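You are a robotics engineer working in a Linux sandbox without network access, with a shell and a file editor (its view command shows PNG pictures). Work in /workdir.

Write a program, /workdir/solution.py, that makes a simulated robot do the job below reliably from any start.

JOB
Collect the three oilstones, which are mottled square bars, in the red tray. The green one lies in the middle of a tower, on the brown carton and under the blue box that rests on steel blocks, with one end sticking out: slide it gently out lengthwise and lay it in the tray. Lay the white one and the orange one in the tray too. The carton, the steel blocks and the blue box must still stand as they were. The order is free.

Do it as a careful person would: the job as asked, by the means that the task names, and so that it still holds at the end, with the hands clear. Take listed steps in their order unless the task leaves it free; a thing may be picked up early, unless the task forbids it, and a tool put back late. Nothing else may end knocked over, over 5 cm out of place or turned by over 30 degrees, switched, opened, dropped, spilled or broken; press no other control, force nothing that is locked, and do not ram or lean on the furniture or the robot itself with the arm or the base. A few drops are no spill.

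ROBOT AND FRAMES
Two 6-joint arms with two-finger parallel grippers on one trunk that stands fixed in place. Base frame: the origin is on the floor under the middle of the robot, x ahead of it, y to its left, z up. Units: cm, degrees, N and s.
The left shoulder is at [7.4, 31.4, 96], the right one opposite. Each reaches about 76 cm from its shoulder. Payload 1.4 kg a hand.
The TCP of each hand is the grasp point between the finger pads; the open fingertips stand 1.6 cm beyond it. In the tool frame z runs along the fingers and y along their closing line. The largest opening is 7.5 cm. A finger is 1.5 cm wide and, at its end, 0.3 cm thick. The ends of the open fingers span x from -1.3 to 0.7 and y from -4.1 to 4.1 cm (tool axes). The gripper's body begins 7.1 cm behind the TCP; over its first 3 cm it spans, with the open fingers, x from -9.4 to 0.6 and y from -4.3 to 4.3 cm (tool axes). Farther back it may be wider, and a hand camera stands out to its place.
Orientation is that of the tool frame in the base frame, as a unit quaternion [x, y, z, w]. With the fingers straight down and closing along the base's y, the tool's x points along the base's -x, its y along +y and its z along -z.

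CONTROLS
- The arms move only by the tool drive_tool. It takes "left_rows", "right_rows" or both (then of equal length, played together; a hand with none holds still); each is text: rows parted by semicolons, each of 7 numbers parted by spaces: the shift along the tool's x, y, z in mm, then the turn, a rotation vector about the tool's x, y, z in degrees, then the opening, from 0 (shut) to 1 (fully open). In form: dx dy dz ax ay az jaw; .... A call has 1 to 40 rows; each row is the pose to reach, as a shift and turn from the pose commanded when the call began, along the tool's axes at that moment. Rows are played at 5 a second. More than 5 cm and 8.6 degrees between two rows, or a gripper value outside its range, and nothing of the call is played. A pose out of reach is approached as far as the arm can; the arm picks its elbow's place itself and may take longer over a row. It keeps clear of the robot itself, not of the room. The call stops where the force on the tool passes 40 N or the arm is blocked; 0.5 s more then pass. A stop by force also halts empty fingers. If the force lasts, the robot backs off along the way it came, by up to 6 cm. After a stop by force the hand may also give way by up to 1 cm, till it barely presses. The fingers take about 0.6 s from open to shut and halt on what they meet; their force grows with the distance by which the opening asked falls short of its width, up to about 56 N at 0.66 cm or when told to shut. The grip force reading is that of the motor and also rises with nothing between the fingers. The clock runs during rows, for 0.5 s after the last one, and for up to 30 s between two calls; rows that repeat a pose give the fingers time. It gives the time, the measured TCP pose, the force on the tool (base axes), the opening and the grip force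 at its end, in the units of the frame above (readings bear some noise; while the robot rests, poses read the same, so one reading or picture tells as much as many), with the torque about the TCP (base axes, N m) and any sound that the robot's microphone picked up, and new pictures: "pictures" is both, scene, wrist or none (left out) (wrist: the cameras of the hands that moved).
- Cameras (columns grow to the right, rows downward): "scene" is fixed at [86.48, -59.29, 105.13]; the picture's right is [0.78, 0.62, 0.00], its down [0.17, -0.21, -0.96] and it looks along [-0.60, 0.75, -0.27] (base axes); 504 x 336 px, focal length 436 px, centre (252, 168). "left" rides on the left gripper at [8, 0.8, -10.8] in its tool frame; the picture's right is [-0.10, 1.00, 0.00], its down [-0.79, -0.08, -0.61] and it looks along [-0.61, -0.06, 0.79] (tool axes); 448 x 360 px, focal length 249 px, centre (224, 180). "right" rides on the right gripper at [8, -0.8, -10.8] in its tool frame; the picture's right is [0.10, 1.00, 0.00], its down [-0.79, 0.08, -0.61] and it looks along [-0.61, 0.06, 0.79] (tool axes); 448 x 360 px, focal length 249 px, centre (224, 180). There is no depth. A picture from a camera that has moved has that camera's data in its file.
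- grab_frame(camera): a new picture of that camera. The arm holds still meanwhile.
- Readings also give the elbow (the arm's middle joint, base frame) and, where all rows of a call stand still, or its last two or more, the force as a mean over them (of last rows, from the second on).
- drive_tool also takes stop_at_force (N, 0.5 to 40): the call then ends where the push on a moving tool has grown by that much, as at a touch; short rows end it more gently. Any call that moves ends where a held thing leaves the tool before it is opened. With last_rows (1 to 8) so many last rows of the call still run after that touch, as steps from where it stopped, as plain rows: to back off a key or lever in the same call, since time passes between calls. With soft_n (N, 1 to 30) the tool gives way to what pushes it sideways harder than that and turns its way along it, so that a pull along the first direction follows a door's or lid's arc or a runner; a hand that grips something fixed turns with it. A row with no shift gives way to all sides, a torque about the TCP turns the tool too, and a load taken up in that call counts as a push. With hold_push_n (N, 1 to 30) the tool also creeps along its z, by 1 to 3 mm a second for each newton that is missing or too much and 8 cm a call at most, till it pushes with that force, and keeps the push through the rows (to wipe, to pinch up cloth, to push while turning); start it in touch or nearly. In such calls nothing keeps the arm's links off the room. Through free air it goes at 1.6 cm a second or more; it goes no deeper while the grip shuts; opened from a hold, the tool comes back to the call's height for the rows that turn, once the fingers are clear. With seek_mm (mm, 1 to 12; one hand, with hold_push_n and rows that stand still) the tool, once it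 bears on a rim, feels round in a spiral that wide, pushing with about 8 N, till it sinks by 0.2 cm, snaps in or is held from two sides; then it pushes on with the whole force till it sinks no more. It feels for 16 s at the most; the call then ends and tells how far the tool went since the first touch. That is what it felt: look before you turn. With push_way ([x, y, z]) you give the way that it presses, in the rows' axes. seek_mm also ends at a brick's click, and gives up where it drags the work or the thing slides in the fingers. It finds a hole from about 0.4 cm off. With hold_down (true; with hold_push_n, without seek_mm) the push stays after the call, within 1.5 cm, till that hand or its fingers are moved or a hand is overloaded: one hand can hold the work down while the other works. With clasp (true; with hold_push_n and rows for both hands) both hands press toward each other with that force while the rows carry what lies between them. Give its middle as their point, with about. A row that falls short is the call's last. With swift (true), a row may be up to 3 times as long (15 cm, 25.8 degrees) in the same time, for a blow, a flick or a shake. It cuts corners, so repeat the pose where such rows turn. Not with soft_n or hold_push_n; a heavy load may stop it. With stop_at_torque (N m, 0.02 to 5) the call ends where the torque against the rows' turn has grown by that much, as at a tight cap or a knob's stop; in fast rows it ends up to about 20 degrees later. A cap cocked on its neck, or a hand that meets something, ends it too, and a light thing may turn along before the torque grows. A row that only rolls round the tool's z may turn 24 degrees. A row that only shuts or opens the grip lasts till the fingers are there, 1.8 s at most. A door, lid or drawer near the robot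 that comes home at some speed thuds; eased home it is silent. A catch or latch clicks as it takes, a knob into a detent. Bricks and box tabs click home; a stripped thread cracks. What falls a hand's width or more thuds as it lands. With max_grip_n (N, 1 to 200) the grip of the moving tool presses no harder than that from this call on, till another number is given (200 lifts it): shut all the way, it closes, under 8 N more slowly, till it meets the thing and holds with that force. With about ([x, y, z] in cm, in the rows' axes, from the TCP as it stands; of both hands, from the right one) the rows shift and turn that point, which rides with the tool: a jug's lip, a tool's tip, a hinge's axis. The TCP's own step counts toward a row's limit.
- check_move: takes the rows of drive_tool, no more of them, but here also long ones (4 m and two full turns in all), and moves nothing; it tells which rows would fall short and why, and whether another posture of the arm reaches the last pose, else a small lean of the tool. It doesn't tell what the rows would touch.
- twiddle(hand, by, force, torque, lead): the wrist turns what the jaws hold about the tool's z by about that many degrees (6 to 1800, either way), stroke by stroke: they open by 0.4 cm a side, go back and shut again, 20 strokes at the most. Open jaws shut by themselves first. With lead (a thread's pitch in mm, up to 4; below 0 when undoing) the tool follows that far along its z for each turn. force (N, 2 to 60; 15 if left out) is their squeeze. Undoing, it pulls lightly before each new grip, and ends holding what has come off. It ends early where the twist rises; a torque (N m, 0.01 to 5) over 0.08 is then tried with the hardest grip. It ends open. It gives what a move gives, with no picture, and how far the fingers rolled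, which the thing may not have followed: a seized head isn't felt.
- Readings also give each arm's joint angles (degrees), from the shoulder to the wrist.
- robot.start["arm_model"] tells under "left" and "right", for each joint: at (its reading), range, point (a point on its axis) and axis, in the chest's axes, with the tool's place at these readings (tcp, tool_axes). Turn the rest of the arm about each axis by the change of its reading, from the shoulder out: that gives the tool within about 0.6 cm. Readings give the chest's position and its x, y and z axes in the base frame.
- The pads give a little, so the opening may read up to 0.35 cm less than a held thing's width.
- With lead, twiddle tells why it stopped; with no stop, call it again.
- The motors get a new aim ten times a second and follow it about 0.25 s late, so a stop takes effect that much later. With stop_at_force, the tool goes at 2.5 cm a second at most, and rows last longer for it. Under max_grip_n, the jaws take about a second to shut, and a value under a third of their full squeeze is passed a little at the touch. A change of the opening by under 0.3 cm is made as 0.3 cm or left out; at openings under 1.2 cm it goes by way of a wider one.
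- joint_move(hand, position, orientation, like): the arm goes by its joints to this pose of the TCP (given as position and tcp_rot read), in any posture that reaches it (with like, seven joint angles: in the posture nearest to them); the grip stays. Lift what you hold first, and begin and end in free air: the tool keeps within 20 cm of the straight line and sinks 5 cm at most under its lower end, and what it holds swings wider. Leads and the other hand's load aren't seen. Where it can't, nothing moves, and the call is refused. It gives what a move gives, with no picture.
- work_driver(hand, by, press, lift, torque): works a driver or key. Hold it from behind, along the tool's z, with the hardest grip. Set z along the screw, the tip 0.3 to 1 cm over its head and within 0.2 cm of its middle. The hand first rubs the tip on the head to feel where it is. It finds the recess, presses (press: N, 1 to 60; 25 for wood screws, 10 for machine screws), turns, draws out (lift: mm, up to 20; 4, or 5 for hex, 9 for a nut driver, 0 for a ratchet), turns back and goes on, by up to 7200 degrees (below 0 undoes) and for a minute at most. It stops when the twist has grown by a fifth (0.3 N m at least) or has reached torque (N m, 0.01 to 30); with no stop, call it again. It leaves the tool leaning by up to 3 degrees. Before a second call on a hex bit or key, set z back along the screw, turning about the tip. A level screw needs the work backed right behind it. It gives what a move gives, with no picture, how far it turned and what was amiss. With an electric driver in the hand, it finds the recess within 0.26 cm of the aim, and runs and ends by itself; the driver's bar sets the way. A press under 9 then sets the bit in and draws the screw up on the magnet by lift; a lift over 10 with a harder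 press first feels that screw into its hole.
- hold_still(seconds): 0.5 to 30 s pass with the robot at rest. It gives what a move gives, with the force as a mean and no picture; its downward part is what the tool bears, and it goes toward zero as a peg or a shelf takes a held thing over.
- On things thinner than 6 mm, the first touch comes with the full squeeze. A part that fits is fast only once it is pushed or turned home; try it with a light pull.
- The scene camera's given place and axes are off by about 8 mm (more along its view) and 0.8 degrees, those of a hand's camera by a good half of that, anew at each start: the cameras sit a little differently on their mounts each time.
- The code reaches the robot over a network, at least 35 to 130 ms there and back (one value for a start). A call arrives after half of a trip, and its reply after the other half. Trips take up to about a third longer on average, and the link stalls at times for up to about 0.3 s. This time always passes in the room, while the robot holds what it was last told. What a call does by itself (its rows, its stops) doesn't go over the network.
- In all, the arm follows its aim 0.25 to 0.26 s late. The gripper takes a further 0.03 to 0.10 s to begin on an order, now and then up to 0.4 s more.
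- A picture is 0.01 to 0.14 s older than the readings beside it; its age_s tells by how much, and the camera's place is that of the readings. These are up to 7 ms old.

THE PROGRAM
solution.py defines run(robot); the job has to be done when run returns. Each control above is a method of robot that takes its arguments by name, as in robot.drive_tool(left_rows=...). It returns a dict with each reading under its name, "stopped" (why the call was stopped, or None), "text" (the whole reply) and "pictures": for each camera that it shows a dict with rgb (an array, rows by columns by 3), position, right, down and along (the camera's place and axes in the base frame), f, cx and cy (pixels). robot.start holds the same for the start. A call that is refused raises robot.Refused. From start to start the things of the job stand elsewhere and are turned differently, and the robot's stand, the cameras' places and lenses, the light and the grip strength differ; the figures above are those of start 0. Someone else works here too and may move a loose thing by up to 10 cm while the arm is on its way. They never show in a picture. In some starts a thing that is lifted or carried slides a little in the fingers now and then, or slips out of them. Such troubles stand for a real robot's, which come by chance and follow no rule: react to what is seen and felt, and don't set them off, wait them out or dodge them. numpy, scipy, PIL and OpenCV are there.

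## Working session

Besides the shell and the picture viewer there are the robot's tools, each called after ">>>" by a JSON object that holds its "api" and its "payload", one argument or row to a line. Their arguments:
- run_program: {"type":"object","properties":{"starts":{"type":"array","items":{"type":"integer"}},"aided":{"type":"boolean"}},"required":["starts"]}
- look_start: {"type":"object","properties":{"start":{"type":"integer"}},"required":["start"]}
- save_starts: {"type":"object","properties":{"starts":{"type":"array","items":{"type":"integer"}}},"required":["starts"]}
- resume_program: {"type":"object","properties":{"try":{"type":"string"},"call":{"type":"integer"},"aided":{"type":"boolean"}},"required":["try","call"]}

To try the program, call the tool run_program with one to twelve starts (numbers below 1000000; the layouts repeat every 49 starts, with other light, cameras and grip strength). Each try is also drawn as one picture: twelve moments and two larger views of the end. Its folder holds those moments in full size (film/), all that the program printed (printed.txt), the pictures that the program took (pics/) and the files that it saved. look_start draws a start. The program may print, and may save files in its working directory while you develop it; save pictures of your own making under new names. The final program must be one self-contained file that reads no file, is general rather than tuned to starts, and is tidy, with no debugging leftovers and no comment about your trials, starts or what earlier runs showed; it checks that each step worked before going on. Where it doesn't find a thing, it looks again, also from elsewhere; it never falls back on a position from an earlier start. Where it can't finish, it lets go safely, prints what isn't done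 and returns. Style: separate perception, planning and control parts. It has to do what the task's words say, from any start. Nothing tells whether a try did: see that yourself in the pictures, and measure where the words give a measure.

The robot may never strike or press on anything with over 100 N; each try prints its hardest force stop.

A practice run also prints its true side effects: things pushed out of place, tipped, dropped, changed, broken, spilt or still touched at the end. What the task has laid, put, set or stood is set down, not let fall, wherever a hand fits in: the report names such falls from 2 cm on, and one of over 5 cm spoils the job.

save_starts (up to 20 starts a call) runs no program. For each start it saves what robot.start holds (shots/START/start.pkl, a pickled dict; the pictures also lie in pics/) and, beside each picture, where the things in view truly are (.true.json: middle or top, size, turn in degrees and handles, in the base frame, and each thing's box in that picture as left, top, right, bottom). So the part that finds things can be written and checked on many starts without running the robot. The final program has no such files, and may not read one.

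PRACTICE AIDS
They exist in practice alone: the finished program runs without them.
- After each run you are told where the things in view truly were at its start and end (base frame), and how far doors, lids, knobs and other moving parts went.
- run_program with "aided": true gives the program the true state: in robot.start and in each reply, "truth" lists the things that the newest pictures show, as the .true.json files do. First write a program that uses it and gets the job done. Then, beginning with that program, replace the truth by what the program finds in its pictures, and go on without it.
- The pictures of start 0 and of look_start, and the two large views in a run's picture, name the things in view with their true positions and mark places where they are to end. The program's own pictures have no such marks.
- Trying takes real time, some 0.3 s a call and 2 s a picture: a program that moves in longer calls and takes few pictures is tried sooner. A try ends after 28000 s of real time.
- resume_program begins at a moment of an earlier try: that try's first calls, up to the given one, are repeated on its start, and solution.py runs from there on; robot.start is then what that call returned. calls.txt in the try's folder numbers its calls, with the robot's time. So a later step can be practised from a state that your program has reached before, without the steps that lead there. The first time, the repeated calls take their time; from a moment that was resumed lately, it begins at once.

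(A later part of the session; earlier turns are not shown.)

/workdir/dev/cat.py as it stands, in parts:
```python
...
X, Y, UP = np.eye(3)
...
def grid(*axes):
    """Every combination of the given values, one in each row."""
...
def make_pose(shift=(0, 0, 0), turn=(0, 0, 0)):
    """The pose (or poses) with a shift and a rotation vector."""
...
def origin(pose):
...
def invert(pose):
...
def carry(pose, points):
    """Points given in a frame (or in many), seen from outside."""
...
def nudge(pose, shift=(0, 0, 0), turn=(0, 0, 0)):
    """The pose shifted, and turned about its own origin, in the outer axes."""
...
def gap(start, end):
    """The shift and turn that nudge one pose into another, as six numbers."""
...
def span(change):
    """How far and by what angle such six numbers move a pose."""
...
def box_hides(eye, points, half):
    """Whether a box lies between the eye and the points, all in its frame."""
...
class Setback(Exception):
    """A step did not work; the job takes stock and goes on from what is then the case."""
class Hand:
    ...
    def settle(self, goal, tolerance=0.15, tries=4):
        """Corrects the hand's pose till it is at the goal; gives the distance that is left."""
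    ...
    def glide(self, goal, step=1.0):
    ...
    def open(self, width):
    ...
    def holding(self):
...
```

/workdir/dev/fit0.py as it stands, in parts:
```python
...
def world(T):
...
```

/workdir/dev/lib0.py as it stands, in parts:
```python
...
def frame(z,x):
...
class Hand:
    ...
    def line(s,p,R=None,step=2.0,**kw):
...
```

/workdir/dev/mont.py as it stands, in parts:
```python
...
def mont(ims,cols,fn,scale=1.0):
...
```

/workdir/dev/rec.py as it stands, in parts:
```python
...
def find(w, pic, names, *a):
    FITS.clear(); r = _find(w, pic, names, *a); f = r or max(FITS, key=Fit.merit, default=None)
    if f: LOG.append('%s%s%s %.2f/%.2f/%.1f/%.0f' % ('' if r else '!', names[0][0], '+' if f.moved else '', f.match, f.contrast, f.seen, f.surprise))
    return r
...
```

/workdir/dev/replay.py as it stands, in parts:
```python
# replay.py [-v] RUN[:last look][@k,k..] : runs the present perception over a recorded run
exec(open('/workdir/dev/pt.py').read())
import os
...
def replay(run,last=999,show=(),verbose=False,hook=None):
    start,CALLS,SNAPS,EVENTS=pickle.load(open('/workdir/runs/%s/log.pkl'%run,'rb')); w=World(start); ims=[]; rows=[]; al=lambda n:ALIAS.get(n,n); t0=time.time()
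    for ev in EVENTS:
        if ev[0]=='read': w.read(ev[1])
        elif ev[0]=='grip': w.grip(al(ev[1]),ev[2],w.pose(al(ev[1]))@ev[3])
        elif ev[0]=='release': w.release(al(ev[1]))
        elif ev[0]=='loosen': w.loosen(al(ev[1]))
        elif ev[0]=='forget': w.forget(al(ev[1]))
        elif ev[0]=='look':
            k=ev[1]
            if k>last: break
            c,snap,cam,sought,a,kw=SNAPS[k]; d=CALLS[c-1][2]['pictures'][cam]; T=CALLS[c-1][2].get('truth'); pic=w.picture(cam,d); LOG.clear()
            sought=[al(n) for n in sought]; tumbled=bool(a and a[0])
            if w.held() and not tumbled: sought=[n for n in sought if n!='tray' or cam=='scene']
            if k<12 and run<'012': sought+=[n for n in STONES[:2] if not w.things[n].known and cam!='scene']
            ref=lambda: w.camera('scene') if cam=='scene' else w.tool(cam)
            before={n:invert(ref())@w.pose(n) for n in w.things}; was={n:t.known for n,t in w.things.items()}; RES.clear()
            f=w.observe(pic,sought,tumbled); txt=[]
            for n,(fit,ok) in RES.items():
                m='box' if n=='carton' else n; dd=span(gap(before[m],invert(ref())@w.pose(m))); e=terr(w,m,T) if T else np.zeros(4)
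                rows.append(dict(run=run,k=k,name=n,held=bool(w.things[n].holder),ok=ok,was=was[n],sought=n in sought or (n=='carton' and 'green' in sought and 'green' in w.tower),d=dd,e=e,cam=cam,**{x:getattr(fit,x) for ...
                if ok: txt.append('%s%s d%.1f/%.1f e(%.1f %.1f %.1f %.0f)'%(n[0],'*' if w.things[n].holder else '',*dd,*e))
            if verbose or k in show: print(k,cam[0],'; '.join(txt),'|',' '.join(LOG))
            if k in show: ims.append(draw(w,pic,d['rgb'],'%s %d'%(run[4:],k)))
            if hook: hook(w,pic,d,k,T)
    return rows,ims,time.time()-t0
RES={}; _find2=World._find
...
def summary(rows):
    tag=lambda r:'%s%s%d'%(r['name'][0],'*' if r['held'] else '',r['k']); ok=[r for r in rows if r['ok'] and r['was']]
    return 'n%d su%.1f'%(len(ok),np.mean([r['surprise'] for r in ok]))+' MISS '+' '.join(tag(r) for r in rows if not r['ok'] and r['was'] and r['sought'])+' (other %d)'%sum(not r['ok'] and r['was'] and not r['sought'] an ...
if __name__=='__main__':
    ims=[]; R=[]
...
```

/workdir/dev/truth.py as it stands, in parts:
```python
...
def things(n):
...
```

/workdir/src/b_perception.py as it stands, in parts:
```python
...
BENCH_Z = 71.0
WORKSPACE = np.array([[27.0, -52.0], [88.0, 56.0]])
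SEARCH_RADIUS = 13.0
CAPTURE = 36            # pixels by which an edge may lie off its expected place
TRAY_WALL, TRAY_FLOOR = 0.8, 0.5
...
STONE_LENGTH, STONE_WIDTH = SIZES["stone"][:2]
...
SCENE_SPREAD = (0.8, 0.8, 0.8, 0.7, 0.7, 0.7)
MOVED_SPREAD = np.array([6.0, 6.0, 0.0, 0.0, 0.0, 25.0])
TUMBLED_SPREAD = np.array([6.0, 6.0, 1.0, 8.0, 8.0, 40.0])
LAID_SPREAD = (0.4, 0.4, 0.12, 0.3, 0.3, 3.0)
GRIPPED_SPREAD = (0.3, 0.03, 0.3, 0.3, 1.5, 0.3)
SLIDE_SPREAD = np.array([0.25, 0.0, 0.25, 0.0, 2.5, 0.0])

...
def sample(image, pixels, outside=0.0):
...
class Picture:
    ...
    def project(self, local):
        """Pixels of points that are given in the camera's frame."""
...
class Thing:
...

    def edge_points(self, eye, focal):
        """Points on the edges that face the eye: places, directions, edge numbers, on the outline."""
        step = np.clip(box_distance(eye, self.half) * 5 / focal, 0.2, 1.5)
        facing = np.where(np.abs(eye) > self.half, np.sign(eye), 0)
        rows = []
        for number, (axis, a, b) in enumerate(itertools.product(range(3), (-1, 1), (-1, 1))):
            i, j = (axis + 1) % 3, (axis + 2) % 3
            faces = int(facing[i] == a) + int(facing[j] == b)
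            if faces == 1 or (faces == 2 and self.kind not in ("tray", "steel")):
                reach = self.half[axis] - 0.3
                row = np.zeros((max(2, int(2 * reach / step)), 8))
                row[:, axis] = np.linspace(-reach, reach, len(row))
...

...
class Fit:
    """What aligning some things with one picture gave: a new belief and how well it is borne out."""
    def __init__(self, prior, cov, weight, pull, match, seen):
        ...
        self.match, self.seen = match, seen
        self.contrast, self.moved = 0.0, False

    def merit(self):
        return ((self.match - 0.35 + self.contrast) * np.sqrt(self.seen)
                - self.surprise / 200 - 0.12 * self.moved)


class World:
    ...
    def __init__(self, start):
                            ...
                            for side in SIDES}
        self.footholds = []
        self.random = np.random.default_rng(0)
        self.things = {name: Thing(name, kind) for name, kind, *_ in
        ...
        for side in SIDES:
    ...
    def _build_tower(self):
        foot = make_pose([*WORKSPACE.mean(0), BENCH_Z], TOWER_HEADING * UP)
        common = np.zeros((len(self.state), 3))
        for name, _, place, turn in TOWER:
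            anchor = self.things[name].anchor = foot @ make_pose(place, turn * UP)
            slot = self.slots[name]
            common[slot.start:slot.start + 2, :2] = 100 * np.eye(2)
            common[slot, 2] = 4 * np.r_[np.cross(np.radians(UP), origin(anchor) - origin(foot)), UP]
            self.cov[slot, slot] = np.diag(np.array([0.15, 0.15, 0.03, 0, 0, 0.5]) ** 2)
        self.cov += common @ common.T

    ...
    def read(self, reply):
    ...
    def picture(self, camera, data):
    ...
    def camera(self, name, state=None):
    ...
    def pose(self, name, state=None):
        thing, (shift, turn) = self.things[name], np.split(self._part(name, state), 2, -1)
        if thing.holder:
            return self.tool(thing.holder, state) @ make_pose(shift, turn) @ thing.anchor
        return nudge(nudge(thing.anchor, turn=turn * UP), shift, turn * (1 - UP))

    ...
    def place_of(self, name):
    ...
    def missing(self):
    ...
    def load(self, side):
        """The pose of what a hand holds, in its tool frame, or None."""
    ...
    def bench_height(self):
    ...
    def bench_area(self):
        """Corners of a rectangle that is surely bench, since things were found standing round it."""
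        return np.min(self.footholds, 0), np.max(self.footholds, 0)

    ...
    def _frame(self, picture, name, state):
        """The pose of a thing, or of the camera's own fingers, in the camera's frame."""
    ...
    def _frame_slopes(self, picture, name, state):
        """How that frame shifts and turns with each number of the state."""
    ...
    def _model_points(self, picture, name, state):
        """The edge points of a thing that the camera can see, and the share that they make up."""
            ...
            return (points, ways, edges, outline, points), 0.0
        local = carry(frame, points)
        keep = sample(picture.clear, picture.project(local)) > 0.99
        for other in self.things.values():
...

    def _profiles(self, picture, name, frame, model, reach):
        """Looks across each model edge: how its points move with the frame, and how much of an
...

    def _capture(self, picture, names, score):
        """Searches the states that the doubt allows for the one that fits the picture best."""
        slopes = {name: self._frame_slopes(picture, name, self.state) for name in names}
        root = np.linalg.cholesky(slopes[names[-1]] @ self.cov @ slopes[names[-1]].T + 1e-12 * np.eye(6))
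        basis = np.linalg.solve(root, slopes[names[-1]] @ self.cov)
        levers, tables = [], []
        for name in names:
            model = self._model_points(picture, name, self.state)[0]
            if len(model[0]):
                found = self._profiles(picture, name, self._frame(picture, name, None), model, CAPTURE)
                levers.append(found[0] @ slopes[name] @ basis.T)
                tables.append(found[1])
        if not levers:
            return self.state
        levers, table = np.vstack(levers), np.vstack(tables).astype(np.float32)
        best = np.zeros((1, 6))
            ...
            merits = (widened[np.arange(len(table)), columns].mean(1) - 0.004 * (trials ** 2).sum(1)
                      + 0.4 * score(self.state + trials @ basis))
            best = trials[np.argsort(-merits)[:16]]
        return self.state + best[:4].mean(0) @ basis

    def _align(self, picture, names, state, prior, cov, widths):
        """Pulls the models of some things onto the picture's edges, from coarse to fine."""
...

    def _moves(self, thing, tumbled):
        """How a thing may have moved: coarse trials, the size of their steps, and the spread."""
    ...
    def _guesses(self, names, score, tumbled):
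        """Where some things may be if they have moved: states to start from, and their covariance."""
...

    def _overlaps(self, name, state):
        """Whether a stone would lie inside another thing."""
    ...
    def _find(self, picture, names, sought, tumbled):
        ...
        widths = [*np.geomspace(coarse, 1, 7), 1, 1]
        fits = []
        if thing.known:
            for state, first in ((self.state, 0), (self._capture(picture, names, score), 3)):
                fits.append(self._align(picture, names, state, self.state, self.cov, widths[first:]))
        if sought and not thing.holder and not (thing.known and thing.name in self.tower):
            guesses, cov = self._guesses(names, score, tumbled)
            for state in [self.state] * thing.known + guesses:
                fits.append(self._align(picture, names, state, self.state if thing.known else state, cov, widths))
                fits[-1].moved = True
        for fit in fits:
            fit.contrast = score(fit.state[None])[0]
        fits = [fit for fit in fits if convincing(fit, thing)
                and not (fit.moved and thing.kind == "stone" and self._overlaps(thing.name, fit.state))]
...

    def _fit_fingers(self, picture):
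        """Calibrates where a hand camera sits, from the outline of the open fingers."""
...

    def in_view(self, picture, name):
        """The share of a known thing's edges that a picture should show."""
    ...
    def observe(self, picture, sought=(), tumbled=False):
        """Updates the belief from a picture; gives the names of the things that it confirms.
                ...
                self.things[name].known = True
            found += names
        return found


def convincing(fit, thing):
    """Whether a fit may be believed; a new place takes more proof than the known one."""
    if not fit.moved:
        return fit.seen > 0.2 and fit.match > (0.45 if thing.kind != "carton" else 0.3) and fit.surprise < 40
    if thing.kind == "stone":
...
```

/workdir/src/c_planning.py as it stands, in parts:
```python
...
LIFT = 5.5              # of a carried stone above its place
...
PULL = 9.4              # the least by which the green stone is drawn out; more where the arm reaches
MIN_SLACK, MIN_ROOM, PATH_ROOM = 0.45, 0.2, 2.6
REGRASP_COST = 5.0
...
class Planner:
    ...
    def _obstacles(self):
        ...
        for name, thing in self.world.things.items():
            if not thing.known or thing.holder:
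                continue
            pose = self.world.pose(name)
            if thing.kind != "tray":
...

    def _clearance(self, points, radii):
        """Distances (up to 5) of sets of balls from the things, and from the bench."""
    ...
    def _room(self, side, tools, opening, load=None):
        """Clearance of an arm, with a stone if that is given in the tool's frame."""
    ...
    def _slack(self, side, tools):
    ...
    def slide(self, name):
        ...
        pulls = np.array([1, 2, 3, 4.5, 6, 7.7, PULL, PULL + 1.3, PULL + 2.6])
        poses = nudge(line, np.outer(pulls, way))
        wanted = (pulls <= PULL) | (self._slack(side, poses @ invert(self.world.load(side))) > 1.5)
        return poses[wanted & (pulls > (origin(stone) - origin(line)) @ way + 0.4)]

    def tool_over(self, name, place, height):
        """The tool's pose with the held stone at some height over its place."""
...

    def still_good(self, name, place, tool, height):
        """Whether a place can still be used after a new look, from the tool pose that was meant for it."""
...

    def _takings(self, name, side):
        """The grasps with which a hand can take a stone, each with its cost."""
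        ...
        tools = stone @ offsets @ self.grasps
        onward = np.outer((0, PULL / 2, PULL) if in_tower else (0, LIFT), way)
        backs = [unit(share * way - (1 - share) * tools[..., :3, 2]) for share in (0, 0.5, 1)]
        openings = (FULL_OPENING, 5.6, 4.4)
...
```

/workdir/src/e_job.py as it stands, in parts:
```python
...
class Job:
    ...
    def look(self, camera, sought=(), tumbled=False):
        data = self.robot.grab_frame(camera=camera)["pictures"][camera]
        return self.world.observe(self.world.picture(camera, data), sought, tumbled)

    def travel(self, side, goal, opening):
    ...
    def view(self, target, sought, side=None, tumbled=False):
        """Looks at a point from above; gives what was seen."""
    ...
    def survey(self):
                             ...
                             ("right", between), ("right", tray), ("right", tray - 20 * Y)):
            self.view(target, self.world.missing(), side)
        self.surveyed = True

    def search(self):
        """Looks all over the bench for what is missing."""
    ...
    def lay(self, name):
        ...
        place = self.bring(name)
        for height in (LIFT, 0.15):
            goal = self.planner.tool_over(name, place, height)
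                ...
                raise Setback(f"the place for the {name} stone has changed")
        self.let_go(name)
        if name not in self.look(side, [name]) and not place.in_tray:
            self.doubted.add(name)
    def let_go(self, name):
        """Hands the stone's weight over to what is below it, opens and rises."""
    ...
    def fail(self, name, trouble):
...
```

View /workdir/dev/v.png

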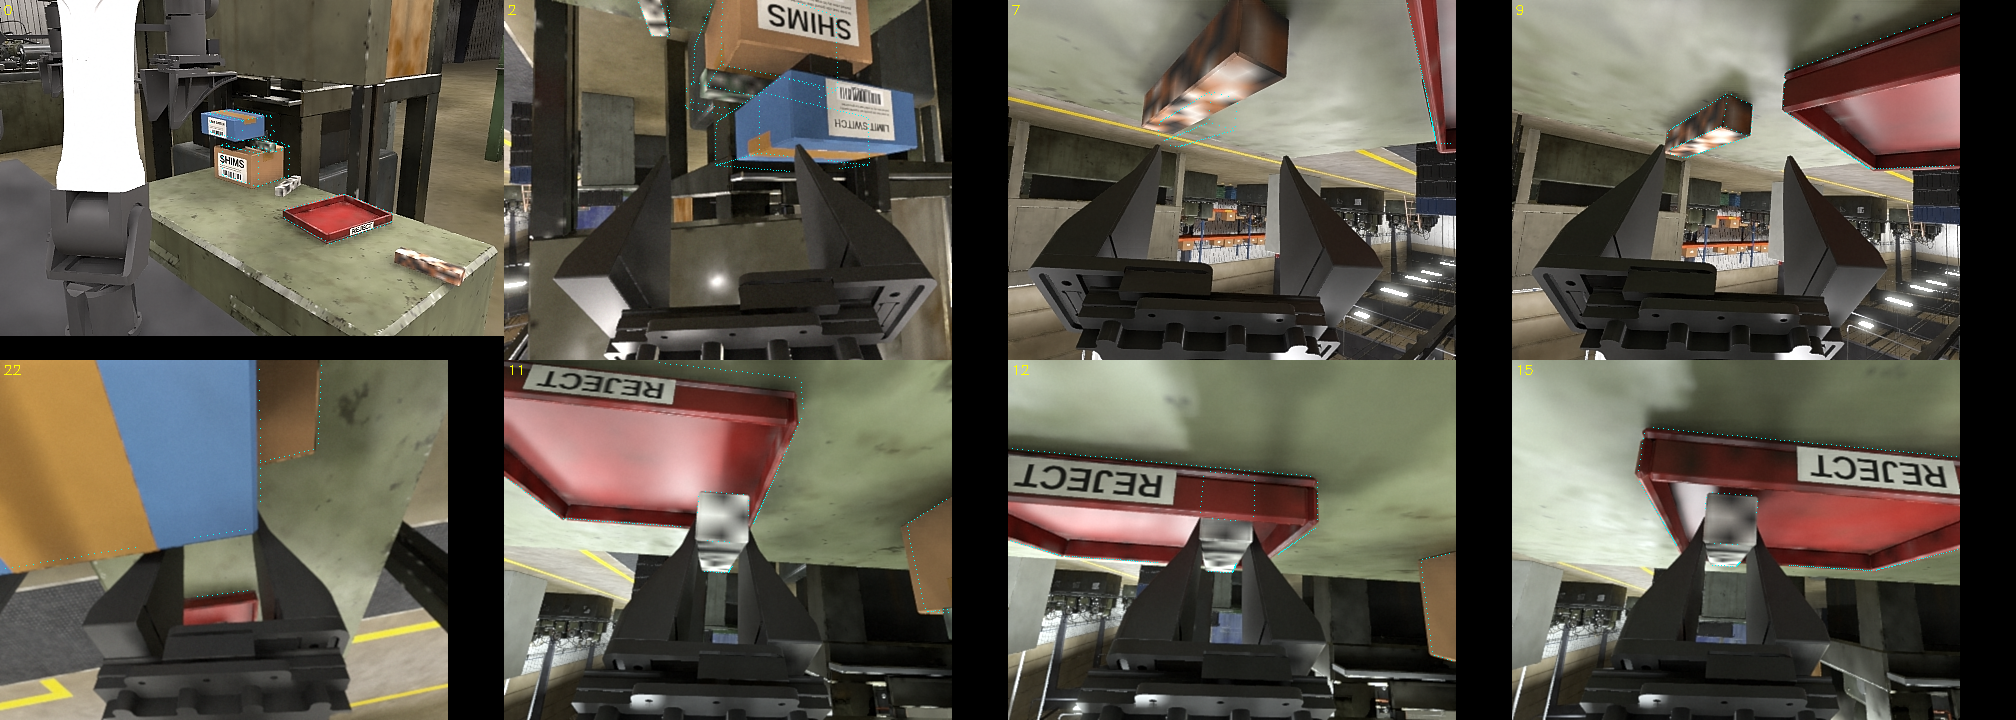

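```bash
cd /workdir; export OMP_NUM_THREADS=1 OPENBLAS_NUM_THREADS=1; python3 - <<'E'
p='/workdir/src/b_perception.py'; s=open(p).read()
# capture from any state
s=s.replace('''    def _capture(self, picture, names, score):
        """Searches the states that the doubt allows for the one that fits the picture best."""
        slopes = {name: self._frame_slopes(picture, name, self.state) for name in names}
        root = np.linalg.cholesky(slopes[names[-1]] @ self.cov @ slopes[names[-1]].T + 1e-12 * np.eye(6))
        basis = np.linalg.solve(root, slopes[names[-1]] @ self.cov)
''','''    def _capture(self, picture, names, score, state, cov):
        """Searches round a state, as far as the doubt allows, for the best fit to the picture."""
        slopes = {name: self._frame_slopes(picture, name, state) for name in names}
        root = np.linalg.cholesky(slopes[names[-1]] @ cov @ slopes[names[-1]].T + 1e-12 * np.eye(6))
        basis = np.linalg.solve(root, slopes[names[-1]] @ cov)
''')
s=s.replace('''            model = self._model_points(picture, name, self.state)[0]
            if len(model[0]):
                found = self._profiles(picture, name, self._frame(picture, name, None), model, CAPTURE)''','''            model = self._model_points(picture, name, state)[0]
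            if len(model[0]):
                found = self._profiles(picture, name, self._frame(picture, name, state), model, CAPTURE)''')
s=s.replace("        if not levers:\n            return self.state\n","        if not levers:\n            return state\n")
s=s.replace("score(self.state + trials @ basis))","score(state + trials @ basis))").replace("return self.state + best[:4].mean(0) @ basis","return state + best[:4].mean(0) @ basis")
a=s.index("    def _moves("); b=s.index("    def _overlaps(")
s=s[:a]+'''    def _guesses(self, thing, score, into_state, tumbled):
        """States for the places where a thing may be if it has moved, from a coarse search."""
        step = 1.3 if thing.kind == "stone" else 2.0
        low, high = WORKSPACE - self.place_of(thing.name)[:2]
        if thing.known:
            low, high = np.clip(low, -SEARCH_RADIUS, -step), np.clip(high, step, SEARCH_RADIUS)
        turns = np.arange(-30, 31, 15) if thing.known and not tumbled else np.arange(-90, 90, 15)
        turns = (0,) if thing.name in self.tower else turns
        moves = grid(*map(np.arange, low, high, (step, step)), (0,), (0,), (0,), turns)
        steps = np.array([step / 2, step / 2, 0, 0, 0, 7 * (len(turns) > 1)])
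        rough = score(self.state + moves @ into_state)
        for _ in range(4 if thing.kind == "stone" else 2):
            if rough.max() < 0.1:
                return
            best = moves[rough.argmax()]
            apart = np.abs(moves - best)
            apart[:, 5] = np.minimum(apart[:, 5], 180 - apart[:, 5])
            rough[(apart <= 4.1 * steps).all(1)] = 0
            for scale in (1, 0.6, 0.35):
                near = best + self.random.normal(size=(120, 6)) * steps * scale
                best = near[np.argsort(score(self.state + near @ into_state))[-8:]].mean(0)
            yield self.state + best @ into_state

    def _hypotheses(self, names, score, sought, tumbled):
        """What may have become of some things: a state to start from, the doubt round that,
        the doubt round the old belief, and how unlikely it is."""
        thing = self.things[names[0]]
        into_state = sum(np.eye(len(self.state))[self.slots[name]] for name in names)
        free = np.array([1, 1, 1, 1, 1, thing.name not in self.tower])

        def widened(spread):
            return self.cov + into_state.T @ np.diag((free * spread) ** 2) @ into_state

        if thing.known:
            yield self.state, self.cov, self.cov, 0.0
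        if thing.holder:
            yield self.state, widened(SLIDE_SPREAD), widened(SLIDE_SPREAD), 0.06
        elif sought:
            guesses = list(self._guesses(thing, score, into_state, tumbled))
            for state in [self.state] * thing.known + guesses:
                yield state, widened(GUESS_SPREAD), widened(MOVED_SPREAD), 0.12
                if tumbled and thing.kind == "stone":
                    yield state, widened(GUESS_SPREAD + TILT_SPREAD), widened(MOVED_SPREAD + TILT_SPREAD), 0.24

'''+s[b:]
a=s.index("        fits = []\n        if thing.known:\n            for state, first"); b=s.index("    def _fit_fingers(")
s=s[:a]+'''        fits = []
        for state, near, cov, penalty in self._hypotheses(names, score, sought, tumbled):
            prior = self.state if thing.known else state
            for start, first in ((state, 0), (self._capture(picture, names, score, state, near), 3)):
                fit = self._align(picture, names, start, prior, cov, widths[first:])
                fit.contrast, fit.penalty = score(fit.state[None])[0], penalty
                inside = penalty and thing.kind == "stone" and self._overlaps(thing.name, fit.state)
                if convincing(fit, thing) and not inside:
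                    fits.append(fit)
        return max(fits, key=Fit.merit, default=None)

'''+s[b:]
s=s.replace("self.contrast, self.moved = 0.0, False","self.contrast = self.penalty = 0.0")
s=s.replace('''        return ((self.match - 0.35 + self.contrast) * np.sqrt(self.seen)
                - self.surprise / 200 - 0.12 * self.moved)''','''        proof = (self.match - 0.35 + self.contrast) * np.sqrt(self.seen)
        return proof - self.surprise / 200 - self.penalty''')
s=s.replace("    if not fit.moved:\n","    if not fit.penalty or thing.holder:\n")
s=s.replace("TUMBLED_SPREAD = np.array([6.0, 6.0, 1.0, 8.0, 8.0, 40.0])\n","GUESS_SPREAD = np.array([0.8, 0.8, 0.0, 0.0, 0.0, 3.0])\nTILT_SPREAD = np.array([0.0, 0.0, 0.7, 6.0, 6.0, 0.0])\n")
s=s.replace("MOVED_SPREAD = np.array([6.0, 6.0, 0.0, 0.0, 0.0, 25.0])","MOVED_SPREAD = np.array([6.0, 6.0, 0.0, 0.0, 0.0, 35.0])")
s=s.replace("SLIDE_SPREAD = np.array([0.25, 0.0, 0.25, 0.0, 2.5, 0.0])","SLIDE_SPREAD = np.array([0.4, 0.0, 0.4, 0.0, 4.0, 0.0])")
s=s.replace('''            if thing.holder:
                self.cov[self.slots[thing.name], self.slots[thing.name]] += np.diag(SLIDE_SPREAD ** 2)
''','')
s=s.replace('''        common = np.zeros((len(self.state), 3))
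''','''        turning = np.zeros(len(self.state))
''').replace('''            common[slot.start:slot.start + 2, :2] = 100 * np.eye(2)
            common[slot, 2] = 4 *''','''            turning[slot] = 4 *''').replace("self.cov += common @ common.T","self.cov += np.outer(turning, turning)")
# tray walls
s=s.replace('''    def edge_points(self, eye, focal):''','''    def solids(self):
        """The boxes that the thing is made of: middles and half sizes, in its frame."""
        if self.kind != "tray":
            return [(np.zeros(3), self.half)]
        return [(sign * axis * (self.half - TRAY_WALL / 2), self.half * (1 - axis) + axis * TRAY_WALL / 2)
                for axis in (X, Y) for sign in (-1, 1)]

    def edge_points(self, eye, focal):''')
a=s.index("        local = carry(frame, points)\n        keep = sample("); b=s.index("    def _profiles(")
s=s[:a]+'''        keep = self._visible(picture, carry(frame, points), state, name)
        return tuple(part[keep] for part in (points, ways, edges, outline, points)), keep.mean()

    def _visible(self, picture, local, state, name=None):
        """Which points, given in the camera's frame, are in the picture and not hidden."""
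        visible = sample(picture.clear, picture.project(local)) > 0.99
        for other in self.things.values():
            if other.name != name and (other.known or (other.name in self.tower and name in self.tower)):
                back = invert(self._frame(picture, other.name, state))
                for middle, half in other.solids():
                    visible &= ~box_hides(origin(back) - middle, carry(back, local) - middle, half - 0.05)
        return visible

'''+s[b:]
s=s.replace('''    def in_view(self, picture, name):''','''    def trace_bench(self, picture):
        """Follows the bench from the things toward the robot, till a picture shows its edge."""
        (near, right), (_, left) = np.min(self.footholds, 0), np.max(self.footholds, 0)
        steps = np.arange(near + 1.5, WORKSPACE[0, 0], -0.5)
        points = grid(steps, np.arange(right, left, 1.0), (self.bench_height(),))
        local = carry(invert(self.camera(picture.camera)), points)
        colours = sample(picture.colour, picture.project(local)).reshape(len(steps), -1, 3)
        visible = self._visible(picture, local, None).reshape(len(steps), -1)
        for k in range(4, len(steps)):
            both = visible[k] & visible[k - 4]
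            if both.sum() < 12:
                return
            if np.median(np.linalg.norm(colours[k] - colours[k - 4], axis=1)[both]) > EDGE_CONTRAST:
                self.bench_edge = max(self.bench_edge, steps[k])
                return
            self.bench_seen = min(self.bench_seen, steps[k])

    def in_view(self, picture, name):''')
s=s.replace("        self.footholds = []\n","        self.footholds, self.bench_seen, self.bench_edge = [], np.inf, -np.inf\n")
s=s.replace('''        """Corners of a rectangle that is surely bench, since things were found standing round it."""
        return np.min(self.footholds, 0), np.max(self.footholds, 0)''','''        """Corners of a rectangle that is surely bench: between the things, and as far as it was traced."""
        low, high = np.min(self.footholds, 0), np.max(self.footholds, 0)
        return np.minimum(low, [max(self.bench_seen, self.bench_edge) + 3, np.inf]), high''')
s=s.replace("CAPTURE = 36 ","EDGE_CONTRAST = 0.22    # of the logarithm of the colour, across the bench's edge\nCAPTURE = 36 ")
open(p,'w').write(s)

p='/workdir/src/c_planning.py'; s=open(p).read()
a=s.index("            if not thing.known or thing.holder:\n                continue\n            pose = self.world.pose(name)"); b=s.index("    def _clearance(")
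s=s[:a]+'''            if thing.known and not thing.holder:
                pose = self.world.pose(name)
                boxes += [(pose @ make_pose(middle), half) for middle, half in thing.solids()]
        return boxes

'''+s[b:]
s=s.replace("        onward = np.outer((0, PULL / 2, PULL) if in_tower else (0, LIFT), way)\n","        onward = np.outer((0, LIFT), UP)\n        if in_tower:\n            onward = np.outer((0, PULL / 2, PULL), way) - np.outer((0, 0, DRIFT), X)\n")
s=s.replace('''        poses = nudge(line, np.outer(pulls, way))
        wanted = (pulls <= PULL) | (self._slack(side, poses @ invert(self.world.load(side))) > 1.5)
''','''        poses, grasp = nudge(line, np.outer(pulls, way)), invert(self.world.load(side))
        slack = self._slack(side, poses @ grasp)
        drifts = np.clip(1 - slack, 0, np.interp(pulls, (PULL / 2, PULL), (0, DRIFT)))
        poses, wanted = nudge(poses, np.outer(-drifts, X)), (pulls <= PULL) | (slack > 1.5)
''')
s=s.replace("MIN_SLACK, MIN_ROOM, PATH_ROOM =","DRIFT = 1.6             # the most by which it then comes toward the robot, where the reach runs out\nMIN_SLACK, MIN_ROOM, PATH_ROOM =")
open(p,'w').write(s)

p='/workdir/src/e_job.py'; s=open(p).read()
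a=s.index("        for height in (LIFT, 0.15):"); b=s.index("        self.let_go(name)\n        if name not in")
s=s[:a]+'''        over = self.planner.tool_over(name, place, LIFT)
        hand.settle(over, 0.5, 2)
        if "tray" not in self.look(side) and place.in_tray:
            self.look("scene", ["tray"])
        if self.layings < 5 and not self.planner.still_good(name, place, over):
            raise Setback(f"the place for the {name} stone has changed")
        hand.settle(self.planner.tool_over(name, place, LIFT), 0.3, 2)
        self.way_out, goal = LIFT * UP, self.planner.tool_over(name, place, 0.15)
        hand.glide(goal, 0.6)
        if hand.settle(goal, 0.3, 3) > min(0.8 + 0.2 * self.layings, 2) or not hand.holding():
            self.fail(name, "did not get to its place")
'''+s[b:]
s=s.replace('''        return self.world.observe(self.world.picture(camera, data), sought, tumbled)
''','''        return self.world.observe(self.world.picture(camera, data), sought, tumbled)
''')
s=s.replace("            self.view(target, self.world.missing(), side)\n","            self.view(target, [\"carton\", \"tray\", *self.world.missing()], side)\n")
open(p,'w').write(s)
p='/workdir/src/c_planning.py'; s=open(p).read()
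a=s.index("    def still_good("); b=s.index("    def _takings(")
s=s[:a]+'''    def still_good(self, name, place, over):
        """Whether a place can still be used after a new look from the tool pose over it."""
        side, final = self.world.things[name].holder, self.tool_over(name, place, 0)
        distance, angle = span(gap(over, nudge(final, LIFT * UP)))
        room = self._room(side, final, STONE_WIDTH, self.world.load(side))[0]
        return distance < 2.2 and angle < 14 and room > 0 and self._slack(side, final) > 0.15

'''+s[b:]
open(p,'w').write(s)
p='/workdir/src/b_perception.py'; s=open(p).read()
s=s.replace('''            found += names
        return found''','''            found += names
        if picture.camera != "scene" and "tray" in found and origin(self.camera(picture.camera))[2] > BENCH_Z + 22:
            self._trace_bench(picture)
        return found''').replace("def trace_bench","def _trace_bench")
open(p,'w').write(s)
for p in ('/workdir/dev/rec.py','/workdir/dev/pt.py'):
    s=open(p).read(); s=s.replace("'+' if f.moved else ''","'++' if f.penalty > .2 else '+' if f.penalty else ''"); open(p,'w').write(s)
p='/workdir/dev/replay.py'; s=open(p).read(); s=s.replace("'surprise','moved')","'surprise','penalty')")
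s=s.replace("    return rows,ims,time.time()-t0","    rows[0]['bench']='B%.0f/%.0f/%.0f'%(np.min(w.footholds,0)[0],w.bench_seen,w.bench_edge)\n    return rows,ims,time.time()-t0").replace("    return 'n%d su","    return rows[0]['bench']+' n%d su")
s=s.replace("if not r['ok'] and r['was'] and r['sought'])","if not r['ok'] and r['was'] and r['sought'] and r['seen']>.15)").replace("np.linalg.norm(r['e'][:3])>2.2","np.linalg.norm(r['e'][:3])>3")
open(p,'w').write(s)
E
cat dev/t_scene.py; cat > dev/all.sh <<'E'
#!/bin/bash
cd /workdir; export OMP_NUM_THREADS=1 OPENBLAS_NUM_THREADS=1
A=$(echo $@ | tr ' ' '\n' | awk 'NR%2'); B=$(echo $@ | tr ' ' '\n' | awk 'NR%2==0')
TAG=a python3 dev/replay.py $A > /tmp/ra.txt 2>&1 &
TAG=b python3 dev/replay.py $B > /tmp/rb.txt 2>&1; wait; cat /tmp/ra.txt /tmp/rb.txt | sed 's/_start/_/'
E
time dev/all.sh 012_start{0,4,5,6,12,22,44} 012_start26:30
```

```text
exec(open('/workdir/dev/pt.py').read())
ims=[]
for n in range(int(sys.argv[1]),int(sys.argv[2])):
    s=start(n); w=World(s); t0=time.time(); LOG.clear()
    pic=Picture('scene',s['pictures']['scene']); f=w.observe(pic,sought=['carton','tray','white','orange'])
    T=truth_things(n); e={k:terr(w,k,T) for k in ('box','tray','white','orange') if w.things[k].known}; dup=len(e)==4 and np.linalg.norm(origin(w.pose('white'))-origin(w.pose('orange')))<8
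    bad=dup or len(e)<4 or any(np.hypot(*v[:2])>6 or abs(v[3])>15 for v in e.values())
    if bad or len(sys.argv)>3: print(n,'BAD' if bad else '   ','%.1fs'%(time.time()-t0),' '.join('%s %.1f/%.0f'%(k[0],np.hypot(*v[:2]),v[3]) for k,v in e.items()),'|',' '.join(LOG))
    if bad: ims.append(draw(w,pic,s['pictures']['scene']['rgb'],str(n)))
if ims: mont(ims[:9],3,'/workdir/dev/v.png')
012_0 37s B38/27/38 n74 su2.7 MISS c24 (other 1) JUMP c5:1.7/1 o12:1.5/1 ERR 
012_5 45s B43/36/36 n91 su2.0 MISS  (other 0) JUMP c7:1.4/0 w7:3.2/1 w8:3.0/1 ERR 
012_12 30s B39/27/38 n71 su2.5 MISS  (other 1) JUMP  ERR 
012_44 46s B50/41/50 n91 su1.5 MISS  (other 0) JUMP w10:0.8/31 o18:2.0/1 ERR 
012_4 48s B48/43/48 n115 su2.2 MISS  (other 0) JUMP c7:1.3/1 w*11:0.3/5 ERR 
012_6 46s B43/41/42 n100 su2.7 MISS c28 (other 8) JUMP w11:3.1/15 ERR 
012_22 56s B51/42/50 n125 su2.1 MISS  (other 2) JUMP c5:1.3/1 t5:1.3/1 w5:1.3/1 c18:1.6/1 w18:1.5/1 g34:1.8/2 ERR 
012_26 34s B61/41/59 n72 su2.9 MISS  (other 1) JUMP w7:8.7/1 w8:1.5/1 w11:1.7/1 o21:3.0/2 ERR 
real	3m4.014s
user	5m30.281s
sys	0m6.674s
```

```bash
cd /workdir; export OMP_NUM_THREADS=1 OPENBLAS_NUM_THREADS=1; cat > dev/t_bench.py <<'E'
exec(open('/workdir/dev/replay.py').read().split("if __name__")[0])
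ims=[]
def hook(w,pic,d,k,T):
    if pic.camera=='scene' or not w.footholds: return
    xs=np.arange(90,20,-1/3); ys=np.arange(50,-50,-1/3); P=grid(xs,ys,(w.bench_height(),)); loc=carry(invert(w.camera(pic.camera)),P); px=pic.project(loc).reshape(len(xs),len(ys),2)
    im=sample(d['rgb'],px); vis=w._visible(pic,loc,None).reshape(len(xs),len(ys)) if len(P)<30000 else np.concatenate([w._visible(pic,loc[i:i+20000],None) for i in range(0,len(loc),20000)]).reshape(len(xs),len(ys))
    im[~vis]//=4; y=int((90-np.min(w.footholds,0)[0])*3); cv2.line(im,(0,y),(299,y),(0,255,255),1)
    for x in range(30,90,10): cv2.putText(im,str(x),(0,(90-x)*3),0,.3,(255,255,0),1)
    cv2.putText(im,'%s %d %.0f/%.0f'%(run[4:],k,w.bench_seen,w.bench_edge),(20,12),0,.45,(255,255,0),1); ims.append(im)
for run in sys.argv[1:]: replay(run,6,hook=hook)
mont(ims,6,'/workdir/dev/v.png')
E
python3 dev/t_bench.py 012_start{26,22,44,4,0}
```

```text
(no output)
```

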